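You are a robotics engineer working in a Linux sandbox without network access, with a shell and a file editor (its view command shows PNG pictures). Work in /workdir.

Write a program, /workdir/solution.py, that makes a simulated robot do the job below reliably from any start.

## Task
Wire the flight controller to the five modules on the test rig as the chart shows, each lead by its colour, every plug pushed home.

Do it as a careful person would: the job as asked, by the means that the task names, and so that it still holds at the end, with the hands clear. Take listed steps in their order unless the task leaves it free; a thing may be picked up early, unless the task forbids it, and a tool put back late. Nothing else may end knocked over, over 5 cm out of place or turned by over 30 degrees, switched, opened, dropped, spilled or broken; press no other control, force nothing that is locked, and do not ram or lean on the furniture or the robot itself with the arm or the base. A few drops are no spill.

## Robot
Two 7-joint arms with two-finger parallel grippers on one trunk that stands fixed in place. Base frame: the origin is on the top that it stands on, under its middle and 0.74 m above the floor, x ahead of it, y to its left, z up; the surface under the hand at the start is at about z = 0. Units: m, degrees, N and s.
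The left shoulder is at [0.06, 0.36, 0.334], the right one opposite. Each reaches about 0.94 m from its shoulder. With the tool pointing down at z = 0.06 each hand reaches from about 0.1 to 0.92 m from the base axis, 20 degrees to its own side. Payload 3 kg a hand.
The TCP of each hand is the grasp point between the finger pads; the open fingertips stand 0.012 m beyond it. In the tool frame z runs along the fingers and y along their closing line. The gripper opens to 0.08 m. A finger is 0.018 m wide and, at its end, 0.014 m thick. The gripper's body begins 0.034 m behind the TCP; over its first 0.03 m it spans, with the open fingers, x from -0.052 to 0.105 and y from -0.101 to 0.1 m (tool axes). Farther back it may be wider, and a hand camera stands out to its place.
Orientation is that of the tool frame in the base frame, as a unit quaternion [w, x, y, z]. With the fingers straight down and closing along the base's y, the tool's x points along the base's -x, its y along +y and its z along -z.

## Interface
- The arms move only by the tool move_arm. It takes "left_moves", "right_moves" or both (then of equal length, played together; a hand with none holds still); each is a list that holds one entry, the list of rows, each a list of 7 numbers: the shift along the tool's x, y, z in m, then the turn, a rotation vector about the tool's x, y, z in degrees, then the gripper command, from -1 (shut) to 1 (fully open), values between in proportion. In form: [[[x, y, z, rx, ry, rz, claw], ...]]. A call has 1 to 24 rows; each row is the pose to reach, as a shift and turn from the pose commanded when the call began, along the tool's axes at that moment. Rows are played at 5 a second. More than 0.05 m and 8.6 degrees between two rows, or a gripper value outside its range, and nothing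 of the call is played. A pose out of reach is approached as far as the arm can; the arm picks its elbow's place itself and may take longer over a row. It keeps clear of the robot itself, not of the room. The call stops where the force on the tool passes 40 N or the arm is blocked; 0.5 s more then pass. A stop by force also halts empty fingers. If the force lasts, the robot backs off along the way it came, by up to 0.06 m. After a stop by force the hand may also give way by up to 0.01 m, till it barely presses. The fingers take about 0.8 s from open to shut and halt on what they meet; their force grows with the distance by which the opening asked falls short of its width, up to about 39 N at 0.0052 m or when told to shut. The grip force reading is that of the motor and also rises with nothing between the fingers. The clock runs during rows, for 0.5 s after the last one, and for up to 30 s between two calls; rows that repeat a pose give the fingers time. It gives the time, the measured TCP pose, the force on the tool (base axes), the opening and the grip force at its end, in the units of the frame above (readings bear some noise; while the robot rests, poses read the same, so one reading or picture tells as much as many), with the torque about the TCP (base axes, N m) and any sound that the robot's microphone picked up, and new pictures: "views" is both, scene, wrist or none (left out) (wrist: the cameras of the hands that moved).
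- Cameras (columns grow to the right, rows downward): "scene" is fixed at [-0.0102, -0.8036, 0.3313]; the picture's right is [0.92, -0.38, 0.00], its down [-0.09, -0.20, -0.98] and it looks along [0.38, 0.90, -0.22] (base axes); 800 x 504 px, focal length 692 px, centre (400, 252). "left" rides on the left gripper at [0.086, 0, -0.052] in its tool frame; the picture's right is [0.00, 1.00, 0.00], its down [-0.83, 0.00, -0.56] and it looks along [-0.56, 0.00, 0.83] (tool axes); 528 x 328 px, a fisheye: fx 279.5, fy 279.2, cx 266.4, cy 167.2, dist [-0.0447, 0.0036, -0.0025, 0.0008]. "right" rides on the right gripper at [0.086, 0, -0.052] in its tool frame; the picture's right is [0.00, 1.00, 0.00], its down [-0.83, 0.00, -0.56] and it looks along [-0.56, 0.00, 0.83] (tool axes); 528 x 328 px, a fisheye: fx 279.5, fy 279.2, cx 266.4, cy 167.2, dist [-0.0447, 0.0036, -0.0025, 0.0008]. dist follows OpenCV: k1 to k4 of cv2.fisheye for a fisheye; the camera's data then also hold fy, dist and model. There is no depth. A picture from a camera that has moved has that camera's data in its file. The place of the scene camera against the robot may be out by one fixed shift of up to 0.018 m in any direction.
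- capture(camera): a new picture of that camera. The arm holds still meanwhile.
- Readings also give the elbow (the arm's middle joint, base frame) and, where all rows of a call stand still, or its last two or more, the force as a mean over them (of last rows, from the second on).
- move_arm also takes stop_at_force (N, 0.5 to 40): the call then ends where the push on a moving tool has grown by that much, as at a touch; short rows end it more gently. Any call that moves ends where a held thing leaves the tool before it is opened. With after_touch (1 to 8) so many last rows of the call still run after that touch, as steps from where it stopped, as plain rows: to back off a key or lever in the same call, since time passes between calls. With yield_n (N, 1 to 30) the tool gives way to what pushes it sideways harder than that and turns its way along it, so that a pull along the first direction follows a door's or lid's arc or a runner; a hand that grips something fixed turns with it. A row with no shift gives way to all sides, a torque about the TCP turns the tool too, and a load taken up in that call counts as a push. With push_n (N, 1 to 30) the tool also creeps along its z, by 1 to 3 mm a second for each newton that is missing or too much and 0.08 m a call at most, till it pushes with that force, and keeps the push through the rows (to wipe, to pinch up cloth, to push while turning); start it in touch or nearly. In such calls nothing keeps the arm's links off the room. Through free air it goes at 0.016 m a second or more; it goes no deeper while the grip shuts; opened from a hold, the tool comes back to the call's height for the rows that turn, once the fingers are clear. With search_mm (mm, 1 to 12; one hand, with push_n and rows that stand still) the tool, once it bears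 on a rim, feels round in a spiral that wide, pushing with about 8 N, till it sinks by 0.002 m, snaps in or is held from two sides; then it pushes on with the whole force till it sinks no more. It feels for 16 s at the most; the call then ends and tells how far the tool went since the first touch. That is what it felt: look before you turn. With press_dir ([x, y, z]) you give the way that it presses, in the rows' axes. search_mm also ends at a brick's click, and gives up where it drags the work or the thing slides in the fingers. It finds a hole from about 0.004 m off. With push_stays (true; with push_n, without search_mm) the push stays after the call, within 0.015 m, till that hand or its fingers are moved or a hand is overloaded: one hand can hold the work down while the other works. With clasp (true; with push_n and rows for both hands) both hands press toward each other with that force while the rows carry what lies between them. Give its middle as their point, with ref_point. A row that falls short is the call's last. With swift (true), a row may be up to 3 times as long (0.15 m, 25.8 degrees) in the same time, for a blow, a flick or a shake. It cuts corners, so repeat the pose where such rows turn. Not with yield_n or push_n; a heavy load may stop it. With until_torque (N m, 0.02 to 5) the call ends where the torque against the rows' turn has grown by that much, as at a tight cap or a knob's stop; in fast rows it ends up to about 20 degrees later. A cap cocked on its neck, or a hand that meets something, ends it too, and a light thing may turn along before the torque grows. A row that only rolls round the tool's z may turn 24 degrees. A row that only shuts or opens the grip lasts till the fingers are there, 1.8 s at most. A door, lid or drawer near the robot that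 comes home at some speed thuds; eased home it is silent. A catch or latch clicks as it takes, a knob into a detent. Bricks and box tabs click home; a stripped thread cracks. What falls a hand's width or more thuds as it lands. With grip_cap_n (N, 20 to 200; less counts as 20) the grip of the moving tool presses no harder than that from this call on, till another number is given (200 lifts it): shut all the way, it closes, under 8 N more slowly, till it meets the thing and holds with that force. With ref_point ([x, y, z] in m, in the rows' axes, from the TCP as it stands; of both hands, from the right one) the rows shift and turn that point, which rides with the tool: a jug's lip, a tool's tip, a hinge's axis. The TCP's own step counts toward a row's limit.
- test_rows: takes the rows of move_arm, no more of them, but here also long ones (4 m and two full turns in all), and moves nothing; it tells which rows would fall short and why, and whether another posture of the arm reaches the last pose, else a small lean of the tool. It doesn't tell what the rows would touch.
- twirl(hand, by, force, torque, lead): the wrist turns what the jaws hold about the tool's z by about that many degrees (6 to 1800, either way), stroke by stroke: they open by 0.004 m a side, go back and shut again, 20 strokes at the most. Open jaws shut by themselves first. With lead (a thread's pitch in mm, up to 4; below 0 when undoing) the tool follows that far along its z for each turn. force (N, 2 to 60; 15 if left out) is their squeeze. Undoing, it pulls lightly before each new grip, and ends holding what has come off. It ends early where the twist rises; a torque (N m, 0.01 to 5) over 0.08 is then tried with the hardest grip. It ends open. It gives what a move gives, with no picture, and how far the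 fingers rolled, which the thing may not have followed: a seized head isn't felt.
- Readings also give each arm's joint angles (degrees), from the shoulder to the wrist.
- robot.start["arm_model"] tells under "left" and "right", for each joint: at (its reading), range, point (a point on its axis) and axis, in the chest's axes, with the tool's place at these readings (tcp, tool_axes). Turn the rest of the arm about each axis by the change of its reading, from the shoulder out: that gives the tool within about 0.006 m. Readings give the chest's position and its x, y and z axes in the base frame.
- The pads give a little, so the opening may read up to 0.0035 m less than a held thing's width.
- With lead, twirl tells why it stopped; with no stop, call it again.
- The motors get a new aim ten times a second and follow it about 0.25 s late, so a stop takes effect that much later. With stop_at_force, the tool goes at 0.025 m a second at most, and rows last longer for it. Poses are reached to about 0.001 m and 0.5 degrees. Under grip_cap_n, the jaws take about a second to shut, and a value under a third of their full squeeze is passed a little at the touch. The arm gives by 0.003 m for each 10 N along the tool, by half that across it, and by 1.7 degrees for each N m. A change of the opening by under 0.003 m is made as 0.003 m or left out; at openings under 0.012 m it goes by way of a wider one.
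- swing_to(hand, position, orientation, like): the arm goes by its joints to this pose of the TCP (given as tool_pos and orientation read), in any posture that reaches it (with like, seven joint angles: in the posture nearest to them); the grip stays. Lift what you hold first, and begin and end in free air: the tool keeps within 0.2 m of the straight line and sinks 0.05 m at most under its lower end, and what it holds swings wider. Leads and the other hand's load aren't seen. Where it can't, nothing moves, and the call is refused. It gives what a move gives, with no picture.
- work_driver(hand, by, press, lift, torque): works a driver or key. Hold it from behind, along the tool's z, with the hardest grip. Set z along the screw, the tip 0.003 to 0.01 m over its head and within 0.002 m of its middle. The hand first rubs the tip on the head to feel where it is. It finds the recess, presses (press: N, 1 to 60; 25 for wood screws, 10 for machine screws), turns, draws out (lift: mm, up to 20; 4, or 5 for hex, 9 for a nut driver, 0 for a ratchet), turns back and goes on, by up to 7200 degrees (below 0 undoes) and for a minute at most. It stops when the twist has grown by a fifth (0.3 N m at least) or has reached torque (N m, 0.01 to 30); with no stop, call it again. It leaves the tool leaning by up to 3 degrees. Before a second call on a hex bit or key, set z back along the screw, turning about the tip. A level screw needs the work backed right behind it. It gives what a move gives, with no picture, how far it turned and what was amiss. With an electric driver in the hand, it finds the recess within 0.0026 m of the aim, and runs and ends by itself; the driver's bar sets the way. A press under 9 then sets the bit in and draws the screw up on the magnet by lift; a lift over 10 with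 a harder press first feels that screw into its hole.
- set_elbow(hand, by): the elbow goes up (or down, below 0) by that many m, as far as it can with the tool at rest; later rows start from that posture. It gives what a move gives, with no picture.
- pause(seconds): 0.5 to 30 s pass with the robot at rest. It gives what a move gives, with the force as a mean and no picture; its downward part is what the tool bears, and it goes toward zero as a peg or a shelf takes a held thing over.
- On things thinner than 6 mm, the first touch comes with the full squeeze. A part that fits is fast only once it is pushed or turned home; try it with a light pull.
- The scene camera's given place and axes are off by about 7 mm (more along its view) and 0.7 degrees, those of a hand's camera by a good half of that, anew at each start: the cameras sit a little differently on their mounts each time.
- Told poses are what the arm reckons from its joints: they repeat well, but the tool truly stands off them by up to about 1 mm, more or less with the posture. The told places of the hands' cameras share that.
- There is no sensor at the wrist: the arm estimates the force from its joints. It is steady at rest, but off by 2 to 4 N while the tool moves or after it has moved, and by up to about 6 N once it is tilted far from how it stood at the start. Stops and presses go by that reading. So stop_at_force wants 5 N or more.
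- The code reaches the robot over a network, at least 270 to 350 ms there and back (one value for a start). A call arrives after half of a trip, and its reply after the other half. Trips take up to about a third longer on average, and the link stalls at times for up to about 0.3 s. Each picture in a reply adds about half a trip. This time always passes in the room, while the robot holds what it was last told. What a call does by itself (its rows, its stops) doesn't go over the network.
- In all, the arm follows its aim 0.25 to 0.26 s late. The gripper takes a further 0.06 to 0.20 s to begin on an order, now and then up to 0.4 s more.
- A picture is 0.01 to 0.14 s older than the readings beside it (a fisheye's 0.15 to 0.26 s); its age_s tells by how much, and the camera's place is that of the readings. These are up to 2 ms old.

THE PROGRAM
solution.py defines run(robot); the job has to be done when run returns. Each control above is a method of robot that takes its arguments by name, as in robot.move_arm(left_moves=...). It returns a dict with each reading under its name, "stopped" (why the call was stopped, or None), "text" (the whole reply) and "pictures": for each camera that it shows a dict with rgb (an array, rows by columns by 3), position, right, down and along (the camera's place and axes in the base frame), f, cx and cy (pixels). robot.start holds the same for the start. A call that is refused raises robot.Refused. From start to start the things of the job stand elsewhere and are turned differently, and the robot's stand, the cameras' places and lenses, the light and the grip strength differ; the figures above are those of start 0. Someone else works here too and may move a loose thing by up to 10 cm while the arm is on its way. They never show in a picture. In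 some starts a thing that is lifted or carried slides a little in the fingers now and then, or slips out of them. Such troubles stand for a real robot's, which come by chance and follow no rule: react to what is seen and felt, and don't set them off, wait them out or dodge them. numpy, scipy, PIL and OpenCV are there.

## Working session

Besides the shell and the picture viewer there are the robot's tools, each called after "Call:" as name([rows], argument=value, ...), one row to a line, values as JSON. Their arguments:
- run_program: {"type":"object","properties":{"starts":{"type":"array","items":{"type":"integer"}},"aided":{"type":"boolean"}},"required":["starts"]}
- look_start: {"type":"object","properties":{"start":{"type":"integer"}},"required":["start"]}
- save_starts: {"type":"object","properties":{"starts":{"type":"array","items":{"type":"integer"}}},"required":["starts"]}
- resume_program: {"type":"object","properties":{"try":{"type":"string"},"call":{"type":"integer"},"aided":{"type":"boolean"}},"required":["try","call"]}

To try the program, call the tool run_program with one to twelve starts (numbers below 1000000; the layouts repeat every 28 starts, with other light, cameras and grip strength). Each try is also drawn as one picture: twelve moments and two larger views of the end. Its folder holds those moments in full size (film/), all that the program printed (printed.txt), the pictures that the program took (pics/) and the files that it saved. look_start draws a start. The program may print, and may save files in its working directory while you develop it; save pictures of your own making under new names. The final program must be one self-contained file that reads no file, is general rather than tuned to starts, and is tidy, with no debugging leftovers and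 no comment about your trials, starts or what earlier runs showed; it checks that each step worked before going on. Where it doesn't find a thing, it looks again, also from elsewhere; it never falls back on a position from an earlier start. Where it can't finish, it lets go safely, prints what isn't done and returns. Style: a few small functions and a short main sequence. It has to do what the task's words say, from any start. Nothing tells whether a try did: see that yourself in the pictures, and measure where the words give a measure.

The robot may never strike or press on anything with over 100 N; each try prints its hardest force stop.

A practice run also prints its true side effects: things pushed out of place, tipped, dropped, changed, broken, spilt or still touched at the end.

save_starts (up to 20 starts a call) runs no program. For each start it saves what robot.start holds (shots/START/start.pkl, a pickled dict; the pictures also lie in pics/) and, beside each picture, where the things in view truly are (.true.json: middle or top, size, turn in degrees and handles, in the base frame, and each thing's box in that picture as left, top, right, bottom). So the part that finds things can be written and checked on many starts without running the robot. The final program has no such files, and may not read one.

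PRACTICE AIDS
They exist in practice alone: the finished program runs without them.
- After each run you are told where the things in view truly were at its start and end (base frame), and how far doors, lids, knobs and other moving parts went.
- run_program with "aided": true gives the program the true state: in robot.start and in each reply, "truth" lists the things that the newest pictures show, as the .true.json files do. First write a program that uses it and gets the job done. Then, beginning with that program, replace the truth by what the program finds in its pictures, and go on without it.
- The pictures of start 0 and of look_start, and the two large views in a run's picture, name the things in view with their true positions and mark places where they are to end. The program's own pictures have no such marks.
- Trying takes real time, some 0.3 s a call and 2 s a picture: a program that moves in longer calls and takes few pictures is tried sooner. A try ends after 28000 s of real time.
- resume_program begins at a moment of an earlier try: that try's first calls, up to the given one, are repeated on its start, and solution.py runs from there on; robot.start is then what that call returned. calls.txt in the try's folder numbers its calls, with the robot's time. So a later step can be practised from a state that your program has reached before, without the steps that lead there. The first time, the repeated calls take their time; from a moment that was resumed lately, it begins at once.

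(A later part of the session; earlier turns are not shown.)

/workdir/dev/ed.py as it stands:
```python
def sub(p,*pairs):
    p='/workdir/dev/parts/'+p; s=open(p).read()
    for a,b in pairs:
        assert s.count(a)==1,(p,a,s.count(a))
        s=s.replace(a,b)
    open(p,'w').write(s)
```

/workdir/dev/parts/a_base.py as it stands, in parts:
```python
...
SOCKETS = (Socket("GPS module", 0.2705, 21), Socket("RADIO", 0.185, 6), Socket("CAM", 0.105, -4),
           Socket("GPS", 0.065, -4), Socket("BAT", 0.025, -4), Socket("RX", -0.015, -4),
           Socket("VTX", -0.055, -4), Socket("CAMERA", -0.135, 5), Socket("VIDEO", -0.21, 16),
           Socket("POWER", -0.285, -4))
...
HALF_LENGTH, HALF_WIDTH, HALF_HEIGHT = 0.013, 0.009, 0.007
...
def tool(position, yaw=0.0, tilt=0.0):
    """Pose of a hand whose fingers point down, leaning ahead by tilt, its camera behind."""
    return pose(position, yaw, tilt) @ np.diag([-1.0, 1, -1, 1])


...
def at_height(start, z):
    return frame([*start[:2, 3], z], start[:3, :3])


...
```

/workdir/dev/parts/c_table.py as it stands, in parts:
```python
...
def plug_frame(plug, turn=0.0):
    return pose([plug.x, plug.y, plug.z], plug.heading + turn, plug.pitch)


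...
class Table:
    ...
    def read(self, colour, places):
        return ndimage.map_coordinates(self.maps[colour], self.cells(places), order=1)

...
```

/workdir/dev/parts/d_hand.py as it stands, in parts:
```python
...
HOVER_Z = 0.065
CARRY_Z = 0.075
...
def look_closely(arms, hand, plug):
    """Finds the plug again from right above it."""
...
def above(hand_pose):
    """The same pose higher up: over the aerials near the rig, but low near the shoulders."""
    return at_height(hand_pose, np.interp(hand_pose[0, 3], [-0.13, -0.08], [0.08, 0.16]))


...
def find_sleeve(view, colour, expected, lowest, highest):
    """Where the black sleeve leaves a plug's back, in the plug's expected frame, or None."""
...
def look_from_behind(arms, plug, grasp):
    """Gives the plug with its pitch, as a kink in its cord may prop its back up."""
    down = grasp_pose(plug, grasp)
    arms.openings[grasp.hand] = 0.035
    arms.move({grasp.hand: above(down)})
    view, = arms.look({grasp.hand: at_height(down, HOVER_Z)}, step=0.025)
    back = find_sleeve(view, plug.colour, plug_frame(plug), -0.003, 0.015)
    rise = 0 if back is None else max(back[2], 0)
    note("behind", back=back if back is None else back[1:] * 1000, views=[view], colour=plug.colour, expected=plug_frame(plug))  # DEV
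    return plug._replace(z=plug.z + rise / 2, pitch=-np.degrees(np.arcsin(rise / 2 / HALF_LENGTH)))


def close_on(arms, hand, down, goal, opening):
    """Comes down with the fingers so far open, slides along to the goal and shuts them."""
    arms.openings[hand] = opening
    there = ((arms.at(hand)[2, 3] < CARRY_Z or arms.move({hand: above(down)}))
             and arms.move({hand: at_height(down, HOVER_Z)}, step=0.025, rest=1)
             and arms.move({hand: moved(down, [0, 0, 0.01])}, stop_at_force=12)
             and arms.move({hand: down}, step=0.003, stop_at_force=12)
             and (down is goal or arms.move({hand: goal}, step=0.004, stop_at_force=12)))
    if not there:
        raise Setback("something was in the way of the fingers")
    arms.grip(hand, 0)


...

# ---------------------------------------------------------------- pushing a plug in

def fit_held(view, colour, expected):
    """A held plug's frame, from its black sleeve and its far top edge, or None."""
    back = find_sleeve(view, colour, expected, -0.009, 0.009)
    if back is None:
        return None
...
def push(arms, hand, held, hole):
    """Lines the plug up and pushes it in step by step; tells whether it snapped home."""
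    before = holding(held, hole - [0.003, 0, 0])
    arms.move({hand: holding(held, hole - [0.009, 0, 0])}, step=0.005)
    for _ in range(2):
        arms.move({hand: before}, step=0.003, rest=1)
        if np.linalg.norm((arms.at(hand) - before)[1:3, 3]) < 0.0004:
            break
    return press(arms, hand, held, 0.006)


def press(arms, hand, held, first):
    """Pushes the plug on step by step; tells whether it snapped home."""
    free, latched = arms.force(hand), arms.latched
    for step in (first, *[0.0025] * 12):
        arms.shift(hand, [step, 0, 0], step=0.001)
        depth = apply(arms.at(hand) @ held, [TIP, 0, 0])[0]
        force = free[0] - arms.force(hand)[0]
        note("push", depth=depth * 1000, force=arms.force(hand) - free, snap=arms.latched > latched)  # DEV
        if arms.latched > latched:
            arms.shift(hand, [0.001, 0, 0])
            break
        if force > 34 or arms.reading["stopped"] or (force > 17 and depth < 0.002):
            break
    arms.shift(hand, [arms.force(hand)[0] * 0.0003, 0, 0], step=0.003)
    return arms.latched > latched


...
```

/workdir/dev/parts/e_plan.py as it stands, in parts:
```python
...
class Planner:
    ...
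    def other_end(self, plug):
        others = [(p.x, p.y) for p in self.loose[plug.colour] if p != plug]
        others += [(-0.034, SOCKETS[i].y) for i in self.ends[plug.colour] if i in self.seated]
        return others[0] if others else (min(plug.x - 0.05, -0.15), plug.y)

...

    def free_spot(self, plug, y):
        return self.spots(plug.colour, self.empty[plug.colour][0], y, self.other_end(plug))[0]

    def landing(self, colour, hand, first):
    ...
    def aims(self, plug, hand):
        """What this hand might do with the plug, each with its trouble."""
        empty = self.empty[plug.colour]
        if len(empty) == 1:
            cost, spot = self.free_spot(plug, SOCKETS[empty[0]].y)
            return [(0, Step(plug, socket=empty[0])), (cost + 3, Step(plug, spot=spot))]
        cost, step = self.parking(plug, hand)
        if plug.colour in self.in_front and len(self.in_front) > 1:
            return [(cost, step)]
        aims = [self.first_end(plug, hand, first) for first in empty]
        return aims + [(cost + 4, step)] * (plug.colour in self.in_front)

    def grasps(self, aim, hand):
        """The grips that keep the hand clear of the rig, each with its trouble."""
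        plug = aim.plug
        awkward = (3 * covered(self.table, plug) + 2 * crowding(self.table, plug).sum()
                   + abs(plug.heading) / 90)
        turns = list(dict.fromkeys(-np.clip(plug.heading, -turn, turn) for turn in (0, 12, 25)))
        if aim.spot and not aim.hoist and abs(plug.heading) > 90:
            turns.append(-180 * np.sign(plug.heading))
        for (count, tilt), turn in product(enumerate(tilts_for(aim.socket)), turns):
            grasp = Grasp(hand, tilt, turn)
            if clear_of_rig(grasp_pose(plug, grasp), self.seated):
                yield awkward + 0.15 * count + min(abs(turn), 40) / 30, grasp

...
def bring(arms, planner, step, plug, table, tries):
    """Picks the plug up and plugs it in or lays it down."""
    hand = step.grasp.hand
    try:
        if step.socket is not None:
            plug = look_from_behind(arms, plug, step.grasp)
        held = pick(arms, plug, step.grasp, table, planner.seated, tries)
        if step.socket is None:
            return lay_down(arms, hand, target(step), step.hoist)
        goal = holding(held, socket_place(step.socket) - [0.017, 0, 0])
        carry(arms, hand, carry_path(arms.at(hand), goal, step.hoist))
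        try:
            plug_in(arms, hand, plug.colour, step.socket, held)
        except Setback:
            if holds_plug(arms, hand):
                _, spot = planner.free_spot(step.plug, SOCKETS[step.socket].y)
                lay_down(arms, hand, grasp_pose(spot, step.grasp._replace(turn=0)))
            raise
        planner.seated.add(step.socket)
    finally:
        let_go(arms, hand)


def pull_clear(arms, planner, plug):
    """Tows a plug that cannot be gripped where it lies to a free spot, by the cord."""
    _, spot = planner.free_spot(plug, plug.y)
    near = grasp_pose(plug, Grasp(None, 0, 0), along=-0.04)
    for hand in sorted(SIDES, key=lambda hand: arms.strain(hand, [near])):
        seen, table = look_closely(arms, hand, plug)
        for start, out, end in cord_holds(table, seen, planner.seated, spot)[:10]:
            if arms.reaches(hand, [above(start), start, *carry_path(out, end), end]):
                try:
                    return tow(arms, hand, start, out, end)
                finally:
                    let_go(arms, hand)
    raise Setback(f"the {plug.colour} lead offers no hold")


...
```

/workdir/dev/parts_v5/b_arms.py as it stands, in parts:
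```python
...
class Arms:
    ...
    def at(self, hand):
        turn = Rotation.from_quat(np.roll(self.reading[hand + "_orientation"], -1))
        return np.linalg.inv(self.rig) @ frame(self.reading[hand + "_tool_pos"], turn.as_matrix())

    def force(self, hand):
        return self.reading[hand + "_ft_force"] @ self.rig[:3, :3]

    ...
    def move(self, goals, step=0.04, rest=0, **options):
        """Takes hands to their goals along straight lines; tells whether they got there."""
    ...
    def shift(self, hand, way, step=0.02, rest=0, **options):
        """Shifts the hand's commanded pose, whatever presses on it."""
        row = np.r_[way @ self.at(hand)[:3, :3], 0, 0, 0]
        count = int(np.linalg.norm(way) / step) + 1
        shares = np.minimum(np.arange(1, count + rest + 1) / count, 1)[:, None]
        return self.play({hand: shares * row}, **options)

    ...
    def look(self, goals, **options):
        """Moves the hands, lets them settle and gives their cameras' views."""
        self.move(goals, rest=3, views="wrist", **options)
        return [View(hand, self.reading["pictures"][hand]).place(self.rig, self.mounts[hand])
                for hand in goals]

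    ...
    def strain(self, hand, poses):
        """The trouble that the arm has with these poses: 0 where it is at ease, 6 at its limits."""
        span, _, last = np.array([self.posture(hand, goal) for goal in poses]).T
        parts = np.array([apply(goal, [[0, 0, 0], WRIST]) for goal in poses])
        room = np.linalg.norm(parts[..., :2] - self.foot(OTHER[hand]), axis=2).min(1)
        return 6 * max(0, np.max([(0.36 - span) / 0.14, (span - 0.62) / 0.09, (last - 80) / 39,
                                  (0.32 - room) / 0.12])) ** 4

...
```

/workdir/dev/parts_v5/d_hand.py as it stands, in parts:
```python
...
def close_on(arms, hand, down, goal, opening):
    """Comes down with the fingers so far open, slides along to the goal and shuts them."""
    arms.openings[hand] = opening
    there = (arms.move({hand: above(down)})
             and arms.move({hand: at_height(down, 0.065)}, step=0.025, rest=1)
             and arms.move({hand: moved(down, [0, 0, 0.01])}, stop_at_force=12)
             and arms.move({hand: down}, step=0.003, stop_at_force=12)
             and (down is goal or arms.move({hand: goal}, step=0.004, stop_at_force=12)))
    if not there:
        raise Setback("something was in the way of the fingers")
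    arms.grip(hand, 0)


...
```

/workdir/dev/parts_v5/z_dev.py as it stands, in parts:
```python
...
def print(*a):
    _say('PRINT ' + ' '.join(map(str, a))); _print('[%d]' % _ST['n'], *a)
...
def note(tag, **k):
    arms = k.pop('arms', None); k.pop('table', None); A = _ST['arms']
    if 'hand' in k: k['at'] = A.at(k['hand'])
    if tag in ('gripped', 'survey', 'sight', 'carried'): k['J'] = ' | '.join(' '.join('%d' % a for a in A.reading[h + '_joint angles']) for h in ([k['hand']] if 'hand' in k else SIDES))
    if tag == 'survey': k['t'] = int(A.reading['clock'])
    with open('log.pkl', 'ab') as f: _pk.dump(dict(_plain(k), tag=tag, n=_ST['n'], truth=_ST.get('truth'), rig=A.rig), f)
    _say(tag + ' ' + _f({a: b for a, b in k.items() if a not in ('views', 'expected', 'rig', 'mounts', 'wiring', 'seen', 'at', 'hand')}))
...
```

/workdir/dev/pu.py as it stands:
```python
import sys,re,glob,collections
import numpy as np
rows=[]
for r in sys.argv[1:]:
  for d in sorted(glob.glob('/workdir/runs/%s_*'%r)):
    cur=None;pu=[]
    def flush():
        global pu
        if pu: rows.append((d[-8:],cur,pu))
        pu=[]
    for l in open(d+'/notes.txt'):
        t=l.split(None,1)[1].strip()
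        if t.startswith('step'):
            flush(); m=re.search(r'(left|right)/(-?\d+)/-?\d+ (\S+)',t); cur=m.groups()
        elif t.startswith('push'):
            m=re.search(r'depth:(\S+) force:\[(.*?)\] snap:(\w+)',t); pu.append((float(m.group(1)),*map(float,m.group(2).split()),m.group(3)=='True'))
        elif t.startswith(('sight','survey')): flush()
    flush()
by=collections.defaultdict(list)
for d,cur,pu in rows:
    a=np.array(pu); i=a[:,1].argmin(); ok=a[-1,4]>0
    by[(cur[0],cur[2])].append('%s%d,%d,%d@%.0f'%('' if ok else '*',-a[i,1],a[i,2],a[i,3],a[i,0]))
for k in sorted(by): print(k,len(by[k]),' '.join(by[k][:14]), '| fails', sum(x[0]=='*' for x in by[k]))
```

```bash
cd /workdir && cat >> dev/pu.py <<'E'
print()
last=None
for d,cur,pu in rows:
    a=np.array(pu)
    if a[-1,4]==0 and (d,cur)!=last and d[-3:] not in ('124','131'): print(d,cur,' '.join('%.1f:%d,%d,%d'%(p[0],-p[1],p[2],p[3]) for p in pu))
    last=(d,cur)
E
python3 dev/pu.py 021 025 | sed -n '/^$/,$p'
```

```text
start104 ('right', '25', '0') 1.5:4,0,1 1.6:10,-1,2 1.7:15,-5,3 1.8:22,-7,4
_start84 ('right', '25', '0') 0.6:5,0,1 0.6:10,-3,2 0.7:15,-5,3 0.6:19,-8,4
_start87 ('left', '12', '9') -0.9:8,2,1 -0.5:10,2,1 0.1:16,7,4 1.2:18,8,3
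_start93 ('left', '25', '9') 1.6:3,0,0 1.7:9,4,1 1.6:13,6,2 1.7:18,8,2
start113 ('left', '25', '9') -0.9:6,2,0 -0.4:10,5,1 0.0:14,7,1 1.5:18,9,2
start117 ('left', '12', '7') 3.0:0,0,0 5.6:0,0,0 7.6:0,-1,0 9.7:3,0,1 9.7:9,0,2 9.7:13,0,3 9.7:17,1,3 9.8:23,2,5 9.7:32,5,8 9.8:1,0,1
start117 ('left', '25', '9') 2.9:0,0,0 3.1:5,0,0 3.5:10,4,0 3.5:16,8,3 3.5:21,9,4 3.5:27,13,5 3.5:32,16,6 3.3:0,2,2
start118 ('left', '0', '7') -0.4:12,4,0 -0.0:16,5,2 0.2:21,7,2
start118 ('left', '25', '9') 1.8:2,-1,0 1.9:6,0,0 2.0:14,4,1 2.0:19,6,2
start123 ('left', '12', '5') 2.2:3,0,0 2.2:10,1,1 2.2:16,3,2 2.3:22,5,4 2.3:28,7,5 2.6:1,0,0
start127 ('left', '0', '7') -3.2:12,5,3 -3.0:18,8,3
start130 ('left', '25', '6') 2.8:0,0,1 4.8:1,0,2 6.3:4,-3,4 6.7:10,-2,4 6.7:16,0,5 6.8:21,2,6 6.9:29,4,8 8.1:31,5,7 8.2:39,7,9
start135 ('left', '22', '9') -3.5:12,4,2 -3.5:19,7,4
```

```bash
cd /workdir && python3 dev/tl.py 025_start131 330 | cut -c1-330
```

```text
35 .......... L0 $1.2 b(-73,298,25) L/-10/-12 >130,440 ^-170,410
65 .......... L0 $1.2 g(-84,-271,7) R/-20/-7 >130,-440 ^-170,-410
95 .......... L0 $2.4 r(-100,105,-0) L/4/0 >130,510 ^-170,480
125 .......... L0 $1 y(-136,-72,0) R/-10/0 >130,-510 ^-170,-480 g17.8 heard: thud
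155 .......... L0 $1.4 w(-45,3,-41) L/22/25 8 ^-95,5 held(0,0.45,19.4) nohole => the white plug has turned in the f
189 .......... L0 $0.9 w(-89,-192,4) L/22/0 8 ^-95,5 crowd[0 0.09] held(0.15,4.95,-3.2) !f feel2.5 held(-0.15,0.3,18.2) nohole => the white plug has turned in the f
227 .......... L0 p1.8
251 .......... L0 $2.5 w(-186,-209,-80) L/22/0 8 ^-95,5 held(0,-0.3,19.4) nohole !f [275>-102,-210,16 short2 F0,0,2] => the white plug has turned in the f
285 .......... L0 $0.8 w(-102,-215,-33) L/22/0 8 ^-95,5 crowd[0.11 0] g13.1 => the fingers did not close on the w
306 .......... L0 p4.9
330 .......... L0 $0.3 y(135,-514,-25) R/12/0 2 ^-95,-135 held(-0.15,3.15,-8.2) SNAP6/-10.4
370 ..#....... L1 $1.9 y(-84,-119,-66) L/22/25 7 nohole nohole nohole SNAP6/-14
404 ..#....#.. L2 $0.4 g(134,-441,-24) R/12/0 1 ^-95,-35 held(0,4.35,-9.4) SNAP6/-12.3
444 .##....#.. L3 $0.9 g(-90,-21,-50) L/22/0 5 nohole SNAP5/-9.7
478 .##..#.#.. L4 $0.3 b(133,440,28) L/12/0 3 ^-110,271 held(-0.3,3.75,-7.6) nohole nohole nohole SNAP6/-14.8
519 .###.#.#.. L5 $0.5 b(-109,263,44) R/25/0 0 !!40N SNAP8/1.3
553 ####.#.#.. L6 $2.6 r(135,512,25) L/25/0 9 ^-95,-35 held(0.15,3.9,-1.8) !f feel2.09 held(-3,-5.4,11) nohole held(2.85,5.7,-10.4) nohole nohole nohole !f feel-0.976 held(-3,-5.4,9.4) nohole held(2.85,5.1,-10.4) nohole nohole held(-3,-4.35,9.2) nohole !f feel-0.816 held(2.85,4.5,-10.2) nohole held(-3,-3.9,8.4) held(1.5,-7.65,19
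683 ####.#.#.. L6 $2.3 r(-109,-168,13) L/4/0 >130,440 ^-170,410
713 ####.#.#.. L6 $2.6 r(136,442,28) L/25/0 9 ^-95,-35 held(-1.65,2.85,8.6) nohole nohole nohole !f feel3.54 nohole nohole nohole nohole nohole nohole !f feel0.0755 nohole nohole nohole nohole nohole nohole !f feel-0.561 nohole nohole nohole nohole nohole nohole !f feel0.398 nohole nohole nohole nohole nohole nohole !f feel-0.20
852 ####.#.#.. L6 $2.1 r(-79,-190,4) L/4/0 >130,440 ^-170,410 g18.0
882 ####.#.#.. L6 $2.5 r(69,449,12) L/25/0 9 ^-95,-35 g13.3 => the fingers did not close on the r
902 ####.#.#.. L6 $4.2 r(68,448,8) L/22/0 9 ^-95,-55 g13.1 => the fingers did not close on the r
924 ####.#.#.. L6 p2.0 tests-3
951 ####.#.#.. L6 $3.1 r(-23,468,85) L/-10/0 >130,440 ^-170,410
981 ####.#.#.. L6 $11.6 r(133,439,-26) L/25/0 9 ^-95,-35 !reach(meet the other arm) [1002>-55,-285,160 short51 F0,0,0] held(0.15,-1.8,12) !f feel1.76 nohole held(-0.3,0,16.8) nohole held(0.15,-0.15,-17.4) nohole SNAP50/-12.9 tests-1
1030 ####.#.#.# L7 $1.6 r(-110,8,124) R/0/0 4 crowd[0.08 0.01] e0.005 g2.9 => the fingers did not close on the r
1050 ####.#.#.# L7 $2 r(-125,37,122) R/12/0 4 crowd[0.36 0] !f feel1.92 SNAP12/-15.4
1098 ######.#.# L8 $7 w(-267,-151,-125) L/12/0 6 ^-215,-90 g13.1 => the fingers did not close on the w
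1120 ######.#.# L8 $2.5 w(-211,-1,72) R/0/0 6 ^-95,-310 SNAP5/-12.9
1159 ########.# L9 $5.6 w(-110,-277,-132) L/4/0 >-185,-90 g14.0 => the fingers did not close on the w
1179 ########.# L9 $8.5 !reach(e arm is stretched) w(-105,-278,-137) R/-10/180 >-185,-90 g14.0 => the fingers did not close on the w tests-3
1208 ########.# L9 p1.1 !stopped in row 7 (left hand): the held thing left the tool; [1220>-177,-137,75 short28 F0,0,-1] => the hand did not get to where the 
1229 ########.# L9 $2 w(-195,-180,-132) L/22/0 8 g14.0 => the fingers did not close on the w
1251 ########.# L9 $2.1 w(-205,-156,-153) L/22/0 8 g14.0 => the fingers did not close on the w
1273 ########.# L9 p3.8 tests-3
1300 ########.# L9 $6.5 w(-225,-37,168) R/22/0 8 g13.1 !f [1313>-215,-4,28 short2 F0,0,0] => the fingers did not close on the w
1322 ########.# L9 $7.5 w(-220,-31,166) L/4/-180 >-185,-90 g13.1 => the fingers did not close on the w
1344 ########.# L9
1349 ########.# L9 p4.1 !f [1363>-214,-35,16 short0 F0,0,2]
1373 ########.# L9 $7 w(-225,-12,105) R/-20/0 >-185,-90
1396 ########.# L9 => Not plugged in: VIDEO.
```

```bash
cd /workdir && cat > /tmp/e.py <<'E'
exec(open('dev/ed.py').read())
sub('d_hand',
('''    view, = arms.look({grasp.hand: at_height(down, HOVER_Z)}, step=0.025)
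    back = find_sleeve(view, plug.colour, plug_frame(plug), -0.003, 0.015)
''','''    view, = arms.look({grasp.hand: at_height(down, HOVER_Z + 0.002 * grasp.tilt)}, step=0.025)
    back = find_sleeve(view, plug.colour, plug_frame(plug), -0.003, 0.021)
'''),
("pitch=-np.degrees(np.arcsin(rise / 2 / HALF_LENGTH)))","pitch=-np.degrees(np.arcsin(rise / 0.03)))"),
("""    there = ((arms.at(hand)[2, 3] < CARRY_Z or arms.move({hand: above(down)}))
""","""    there = (arms.move({hand: above(down)})
"""),
('''    """Pushes the plug on step by step; tells whether it snapped home."""
    free, latched = arms.force(hand), arms.latched
    for step in (first, *[0.0025] * 12):
        arms.shift(hand, [step, 0, 0], step=0.001)
''','''    """Pushes the plug on step by step, giving way sideways; tells whether it snapped home."""
    free, latched = arms.force(hand), arms.latched
    for step in (first, *[0.0025] * 12):
        arms.shift(hand, [step, *(arms.force(hand) - free)[1:] * GIVE], step=0.001)
'''),
('''    arms.shift(hand, [arms.force(hand)[0] * 0.0003, 0, 0], step=0.003)
''','''    for _ in range(2):
        arms.shift(hand, (arms.force(hand) - free) * GIVE, step=0.003)
        note("relax", force=arms.force(hand) - free)  # DEV
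'''),
('''# ---------------------------------------------------------------- pushing a plug in

''','''# ---------------------------------------------------------------- pushing a plug in

GIVE = 0.0002  # metres that the hand is shifted to shed a newton of load


'''))
sub('e_plan',
('''    def free_spot(self, plug, y):
        return self.spots(plug.colour, self.empty[plug.colour][0], y, self.other_end(plug))[0]
''','''    def free_spot(self, plug, y, hand):
        """The trouble of laying a plug down near y with this hand, and the best place for it."""
        spots = self.spots(plug.colour, self.empty[plug.colour][0], y, self.other_end(plug))
        return min((cost + self.arms.strain(hand, [tool([spot.x, spot.y, CARRY_Z], 0, 15)]), spot)
                   for cost, spot in spots[:40])
'''),
("self.free_spot(plug, SOCKETS[empty[0]].y)","self.free_spot(plug, SOCKETS[empty[0]].y, hand)"),
("planner.free_spot(step.plug, SOCKETS[step.socket].y)","planner.free_spot(step.plug, SOCKETS[step.socket].y, hand)"),
('''    _, spot = planner.free_spot(plug, plug.y)
    near''','''    near'''),
('''        seen, table = look_closely(arms, hand, plug)
        for start, out, end''','''        _, spot = planner.free_spot(plug, plug.y, hand)
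        seen, table = look_closely(arms, hand, plug)
        for start, out, end'''),
("awkward + 0.15 * count","awkward + 0.25 * count"))
E
cat dev/ed.py; python3 /tmp/e.py; cat dev/build.py; python3 dev/build.py; awk 'length>100 && !/# DEV/' dev/parts/[a-e]*.py
```

```text
def sub(p,*pairs):
    p='/workdir/dev/parts/'+p; s=open(p).read()
    for a,b in pairs:
        assert s.count(a)==1,(p,a,s.count(a))
        s=s.replace(a,b)
    open(p,'w').write(s)
import sys,glob,re
P='/workdir/dev/parts/'
core=''.join(open(f).read() for f in sorted(glob.glob(P+'[a-e]_*.py')))
if len(sys.argv)>1 and sys.argv[1]=='final':
    out=''.join(l for l in core.splitlines(True) if not l.rstrip().endswith('# DEV'))
else:
    out=core+open(P+'z_dev.py').read()+(open(sys.argv[1]).read() if len(sys.argv)>1 else '')
compile(out,'s','exec'); open('/workdir/solution.py','w').write(out); print(len(out.splitlines()),'lines')
1291 linesTraceback (most recent call last):
  File "/tmp/e.py", line 2, in <module>
    sub('d_hand',
    ~~~^^^^^^^^^^
    ('''    view, = arms.look({grasp.hand: at_height(down, HOVER_Z)}, step=0.025)
    ^^^^^^^^^^^^^^^^^^^^^^^^^^^^^^^^^^^^^^^^^^^^^^^^^^^^^^^^^^^^^^^^^^^^^^^^^^^^^
    ...<28 lines>...
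    
    
    '''))
    ^^^^^
  File "<string>", line 2, in sub
FileNotFoundError: [Errno 2] No such file or directory: '/workdir/dev/parts/d_hand'
```

```bash
cd /workdir && sed -i "s/sub('d_hand',/sub('d_hand.py',/; s/sub('e_plan',/sub('e_plan.py',/" /tmp/e.py && python3 /tmp/e.py && python3 dev/build.py && awk 'length>100 && !/# DEV/' dev/parts/[a-e]*.py; cat dev/t6.py | head -40
```

```text
1299 lines
exec(open('/workdir/dev/lib.py').read())
WIR='blue green yellow blue red green white yellow white red'.split()
LAY=pickle.load(open('/workdir/dev/lay.pkl','rb'))
class Fake(Table):
    def __init__(s,P,seated):
        s.low=np.array([-.36,-.62]); s.cell=.0015; s.P=P; s.maps={c:np.zeros((387,827),np.float32) for c in LEADS}
        px=lambda q:((np.array(q)-s.low)/s.cell)[...,::-1].round().astype(np.int32)
        t=np.linspace(0,1,40)[:,None]
        for c in LEADS:
            ps=[p for p in P if p.colour==c]
            for p in ps: cv2.fillPoly(s.maps[c],[px(laid(p[1:4],np.array([[.013,.009],[.013,-.009],[-.013,-.009],[-.013,.009]]))[0])],1)
            ps+=[Plug(c,-0.013,SOCKETS[i].y,0) for i in seated if WIR[i]==c]
            if len(ps)<2: continue
            for k in np.arange(0.02,0.3,0.005):
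                a,b=(laid(p[1:4],np.array([[-.02,0],[-k,0]]))[0] for p in ps)
                q=(1-t)**3*a[0]+3*t*(1-t)**2*a[1]+3*t*t*(1-t)*b[1]+t**3*b[0]
                if np.linalg.norm(np.diff(q,axis=0),axis=1).sum()>0.36: break
            cv2.polylines(s.maps[c],[px(q)],False,1,2)
    def plugs(s,c): return [p for p in s.P if p.colour==c]
class R: start={}
for s,(face,yc,P) in LAY.items():
    if len(sys.argv)>1 and str(s) not in sys.argv[1:]: continue
    P=[Plug(*p) for p in P]; seated=set(); out=[]; t0=time.time()
    arms=Arms(R); arms.rig=pose([face,yc,0])
    for _ in range(20):
        pl=Planner(arms,Fake(P,seated),WIR,seated)
        if not pl.loose: break
        c=pl.next_lead({c:[] for c in LEADS}); steps=pl.steps(c,[])
        if not steps: out.append(c+' NONE'); break
        st=steps[0]; cost=NOTES[-1][1]['best'][0][0]; P.remove(st.plug); g=st.grasp; e=arms.strain(g.hand,route(st))
        if '-v' in sys.argv: print(c[0],np.round(st.plug[1:4],2),g.hand,g.tilt,int(g.turn),st.socket,cost,'%.1f'%e,' '.join('%d/%d'%(arms.posture(g.hand,q)[0]*100,arms.posture(g.hand,q)[2]) for q in route(st)))
        if st.hoist:
            P=[p for p in P if p.colour!=c]; end=np.array(st.spot[1:3] if st.spot else (-0.055,SOCKETS[st.socket].y)); w=np.array(st.hoist[1])-end
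            right=1 if pl.own_socket(st.plug)==pl.ends[c][1] else -1
            P.append(Plug(c,*st.hoist[1],135*right if st.spot else 0.5*np.degrees(np.arctan2(w[1],w[0]))))
        if st.spot: P.append(st.spot._replace(heading=25*right if st.hoist else 0))
        else: seated.add(st.socket)
        out.append((c[0] if st.spot else c[0].upper()+str(st.socket))+g.hand[0].upper()+('~' if st.hoist and st.socket not in(None,pl.own_socket(st.plug)) else '')+('' if not(st.hoist and st.spot) else '><'[right<0])+('' if g.tilt in(4,12) else str(g.tilt))+('(%d,%d)'%tuple(np.array(st.hoist[1])*100) if st.hoist and not st.spot else '')+('!%.1f'%e if e>1.5 else '')+('$%.0f'%cost if cost>4 else ''))
    print(s,'%.2f'%yc,' '.join(out),'%.0fs'%(time.time()-t0),flush=True)
```

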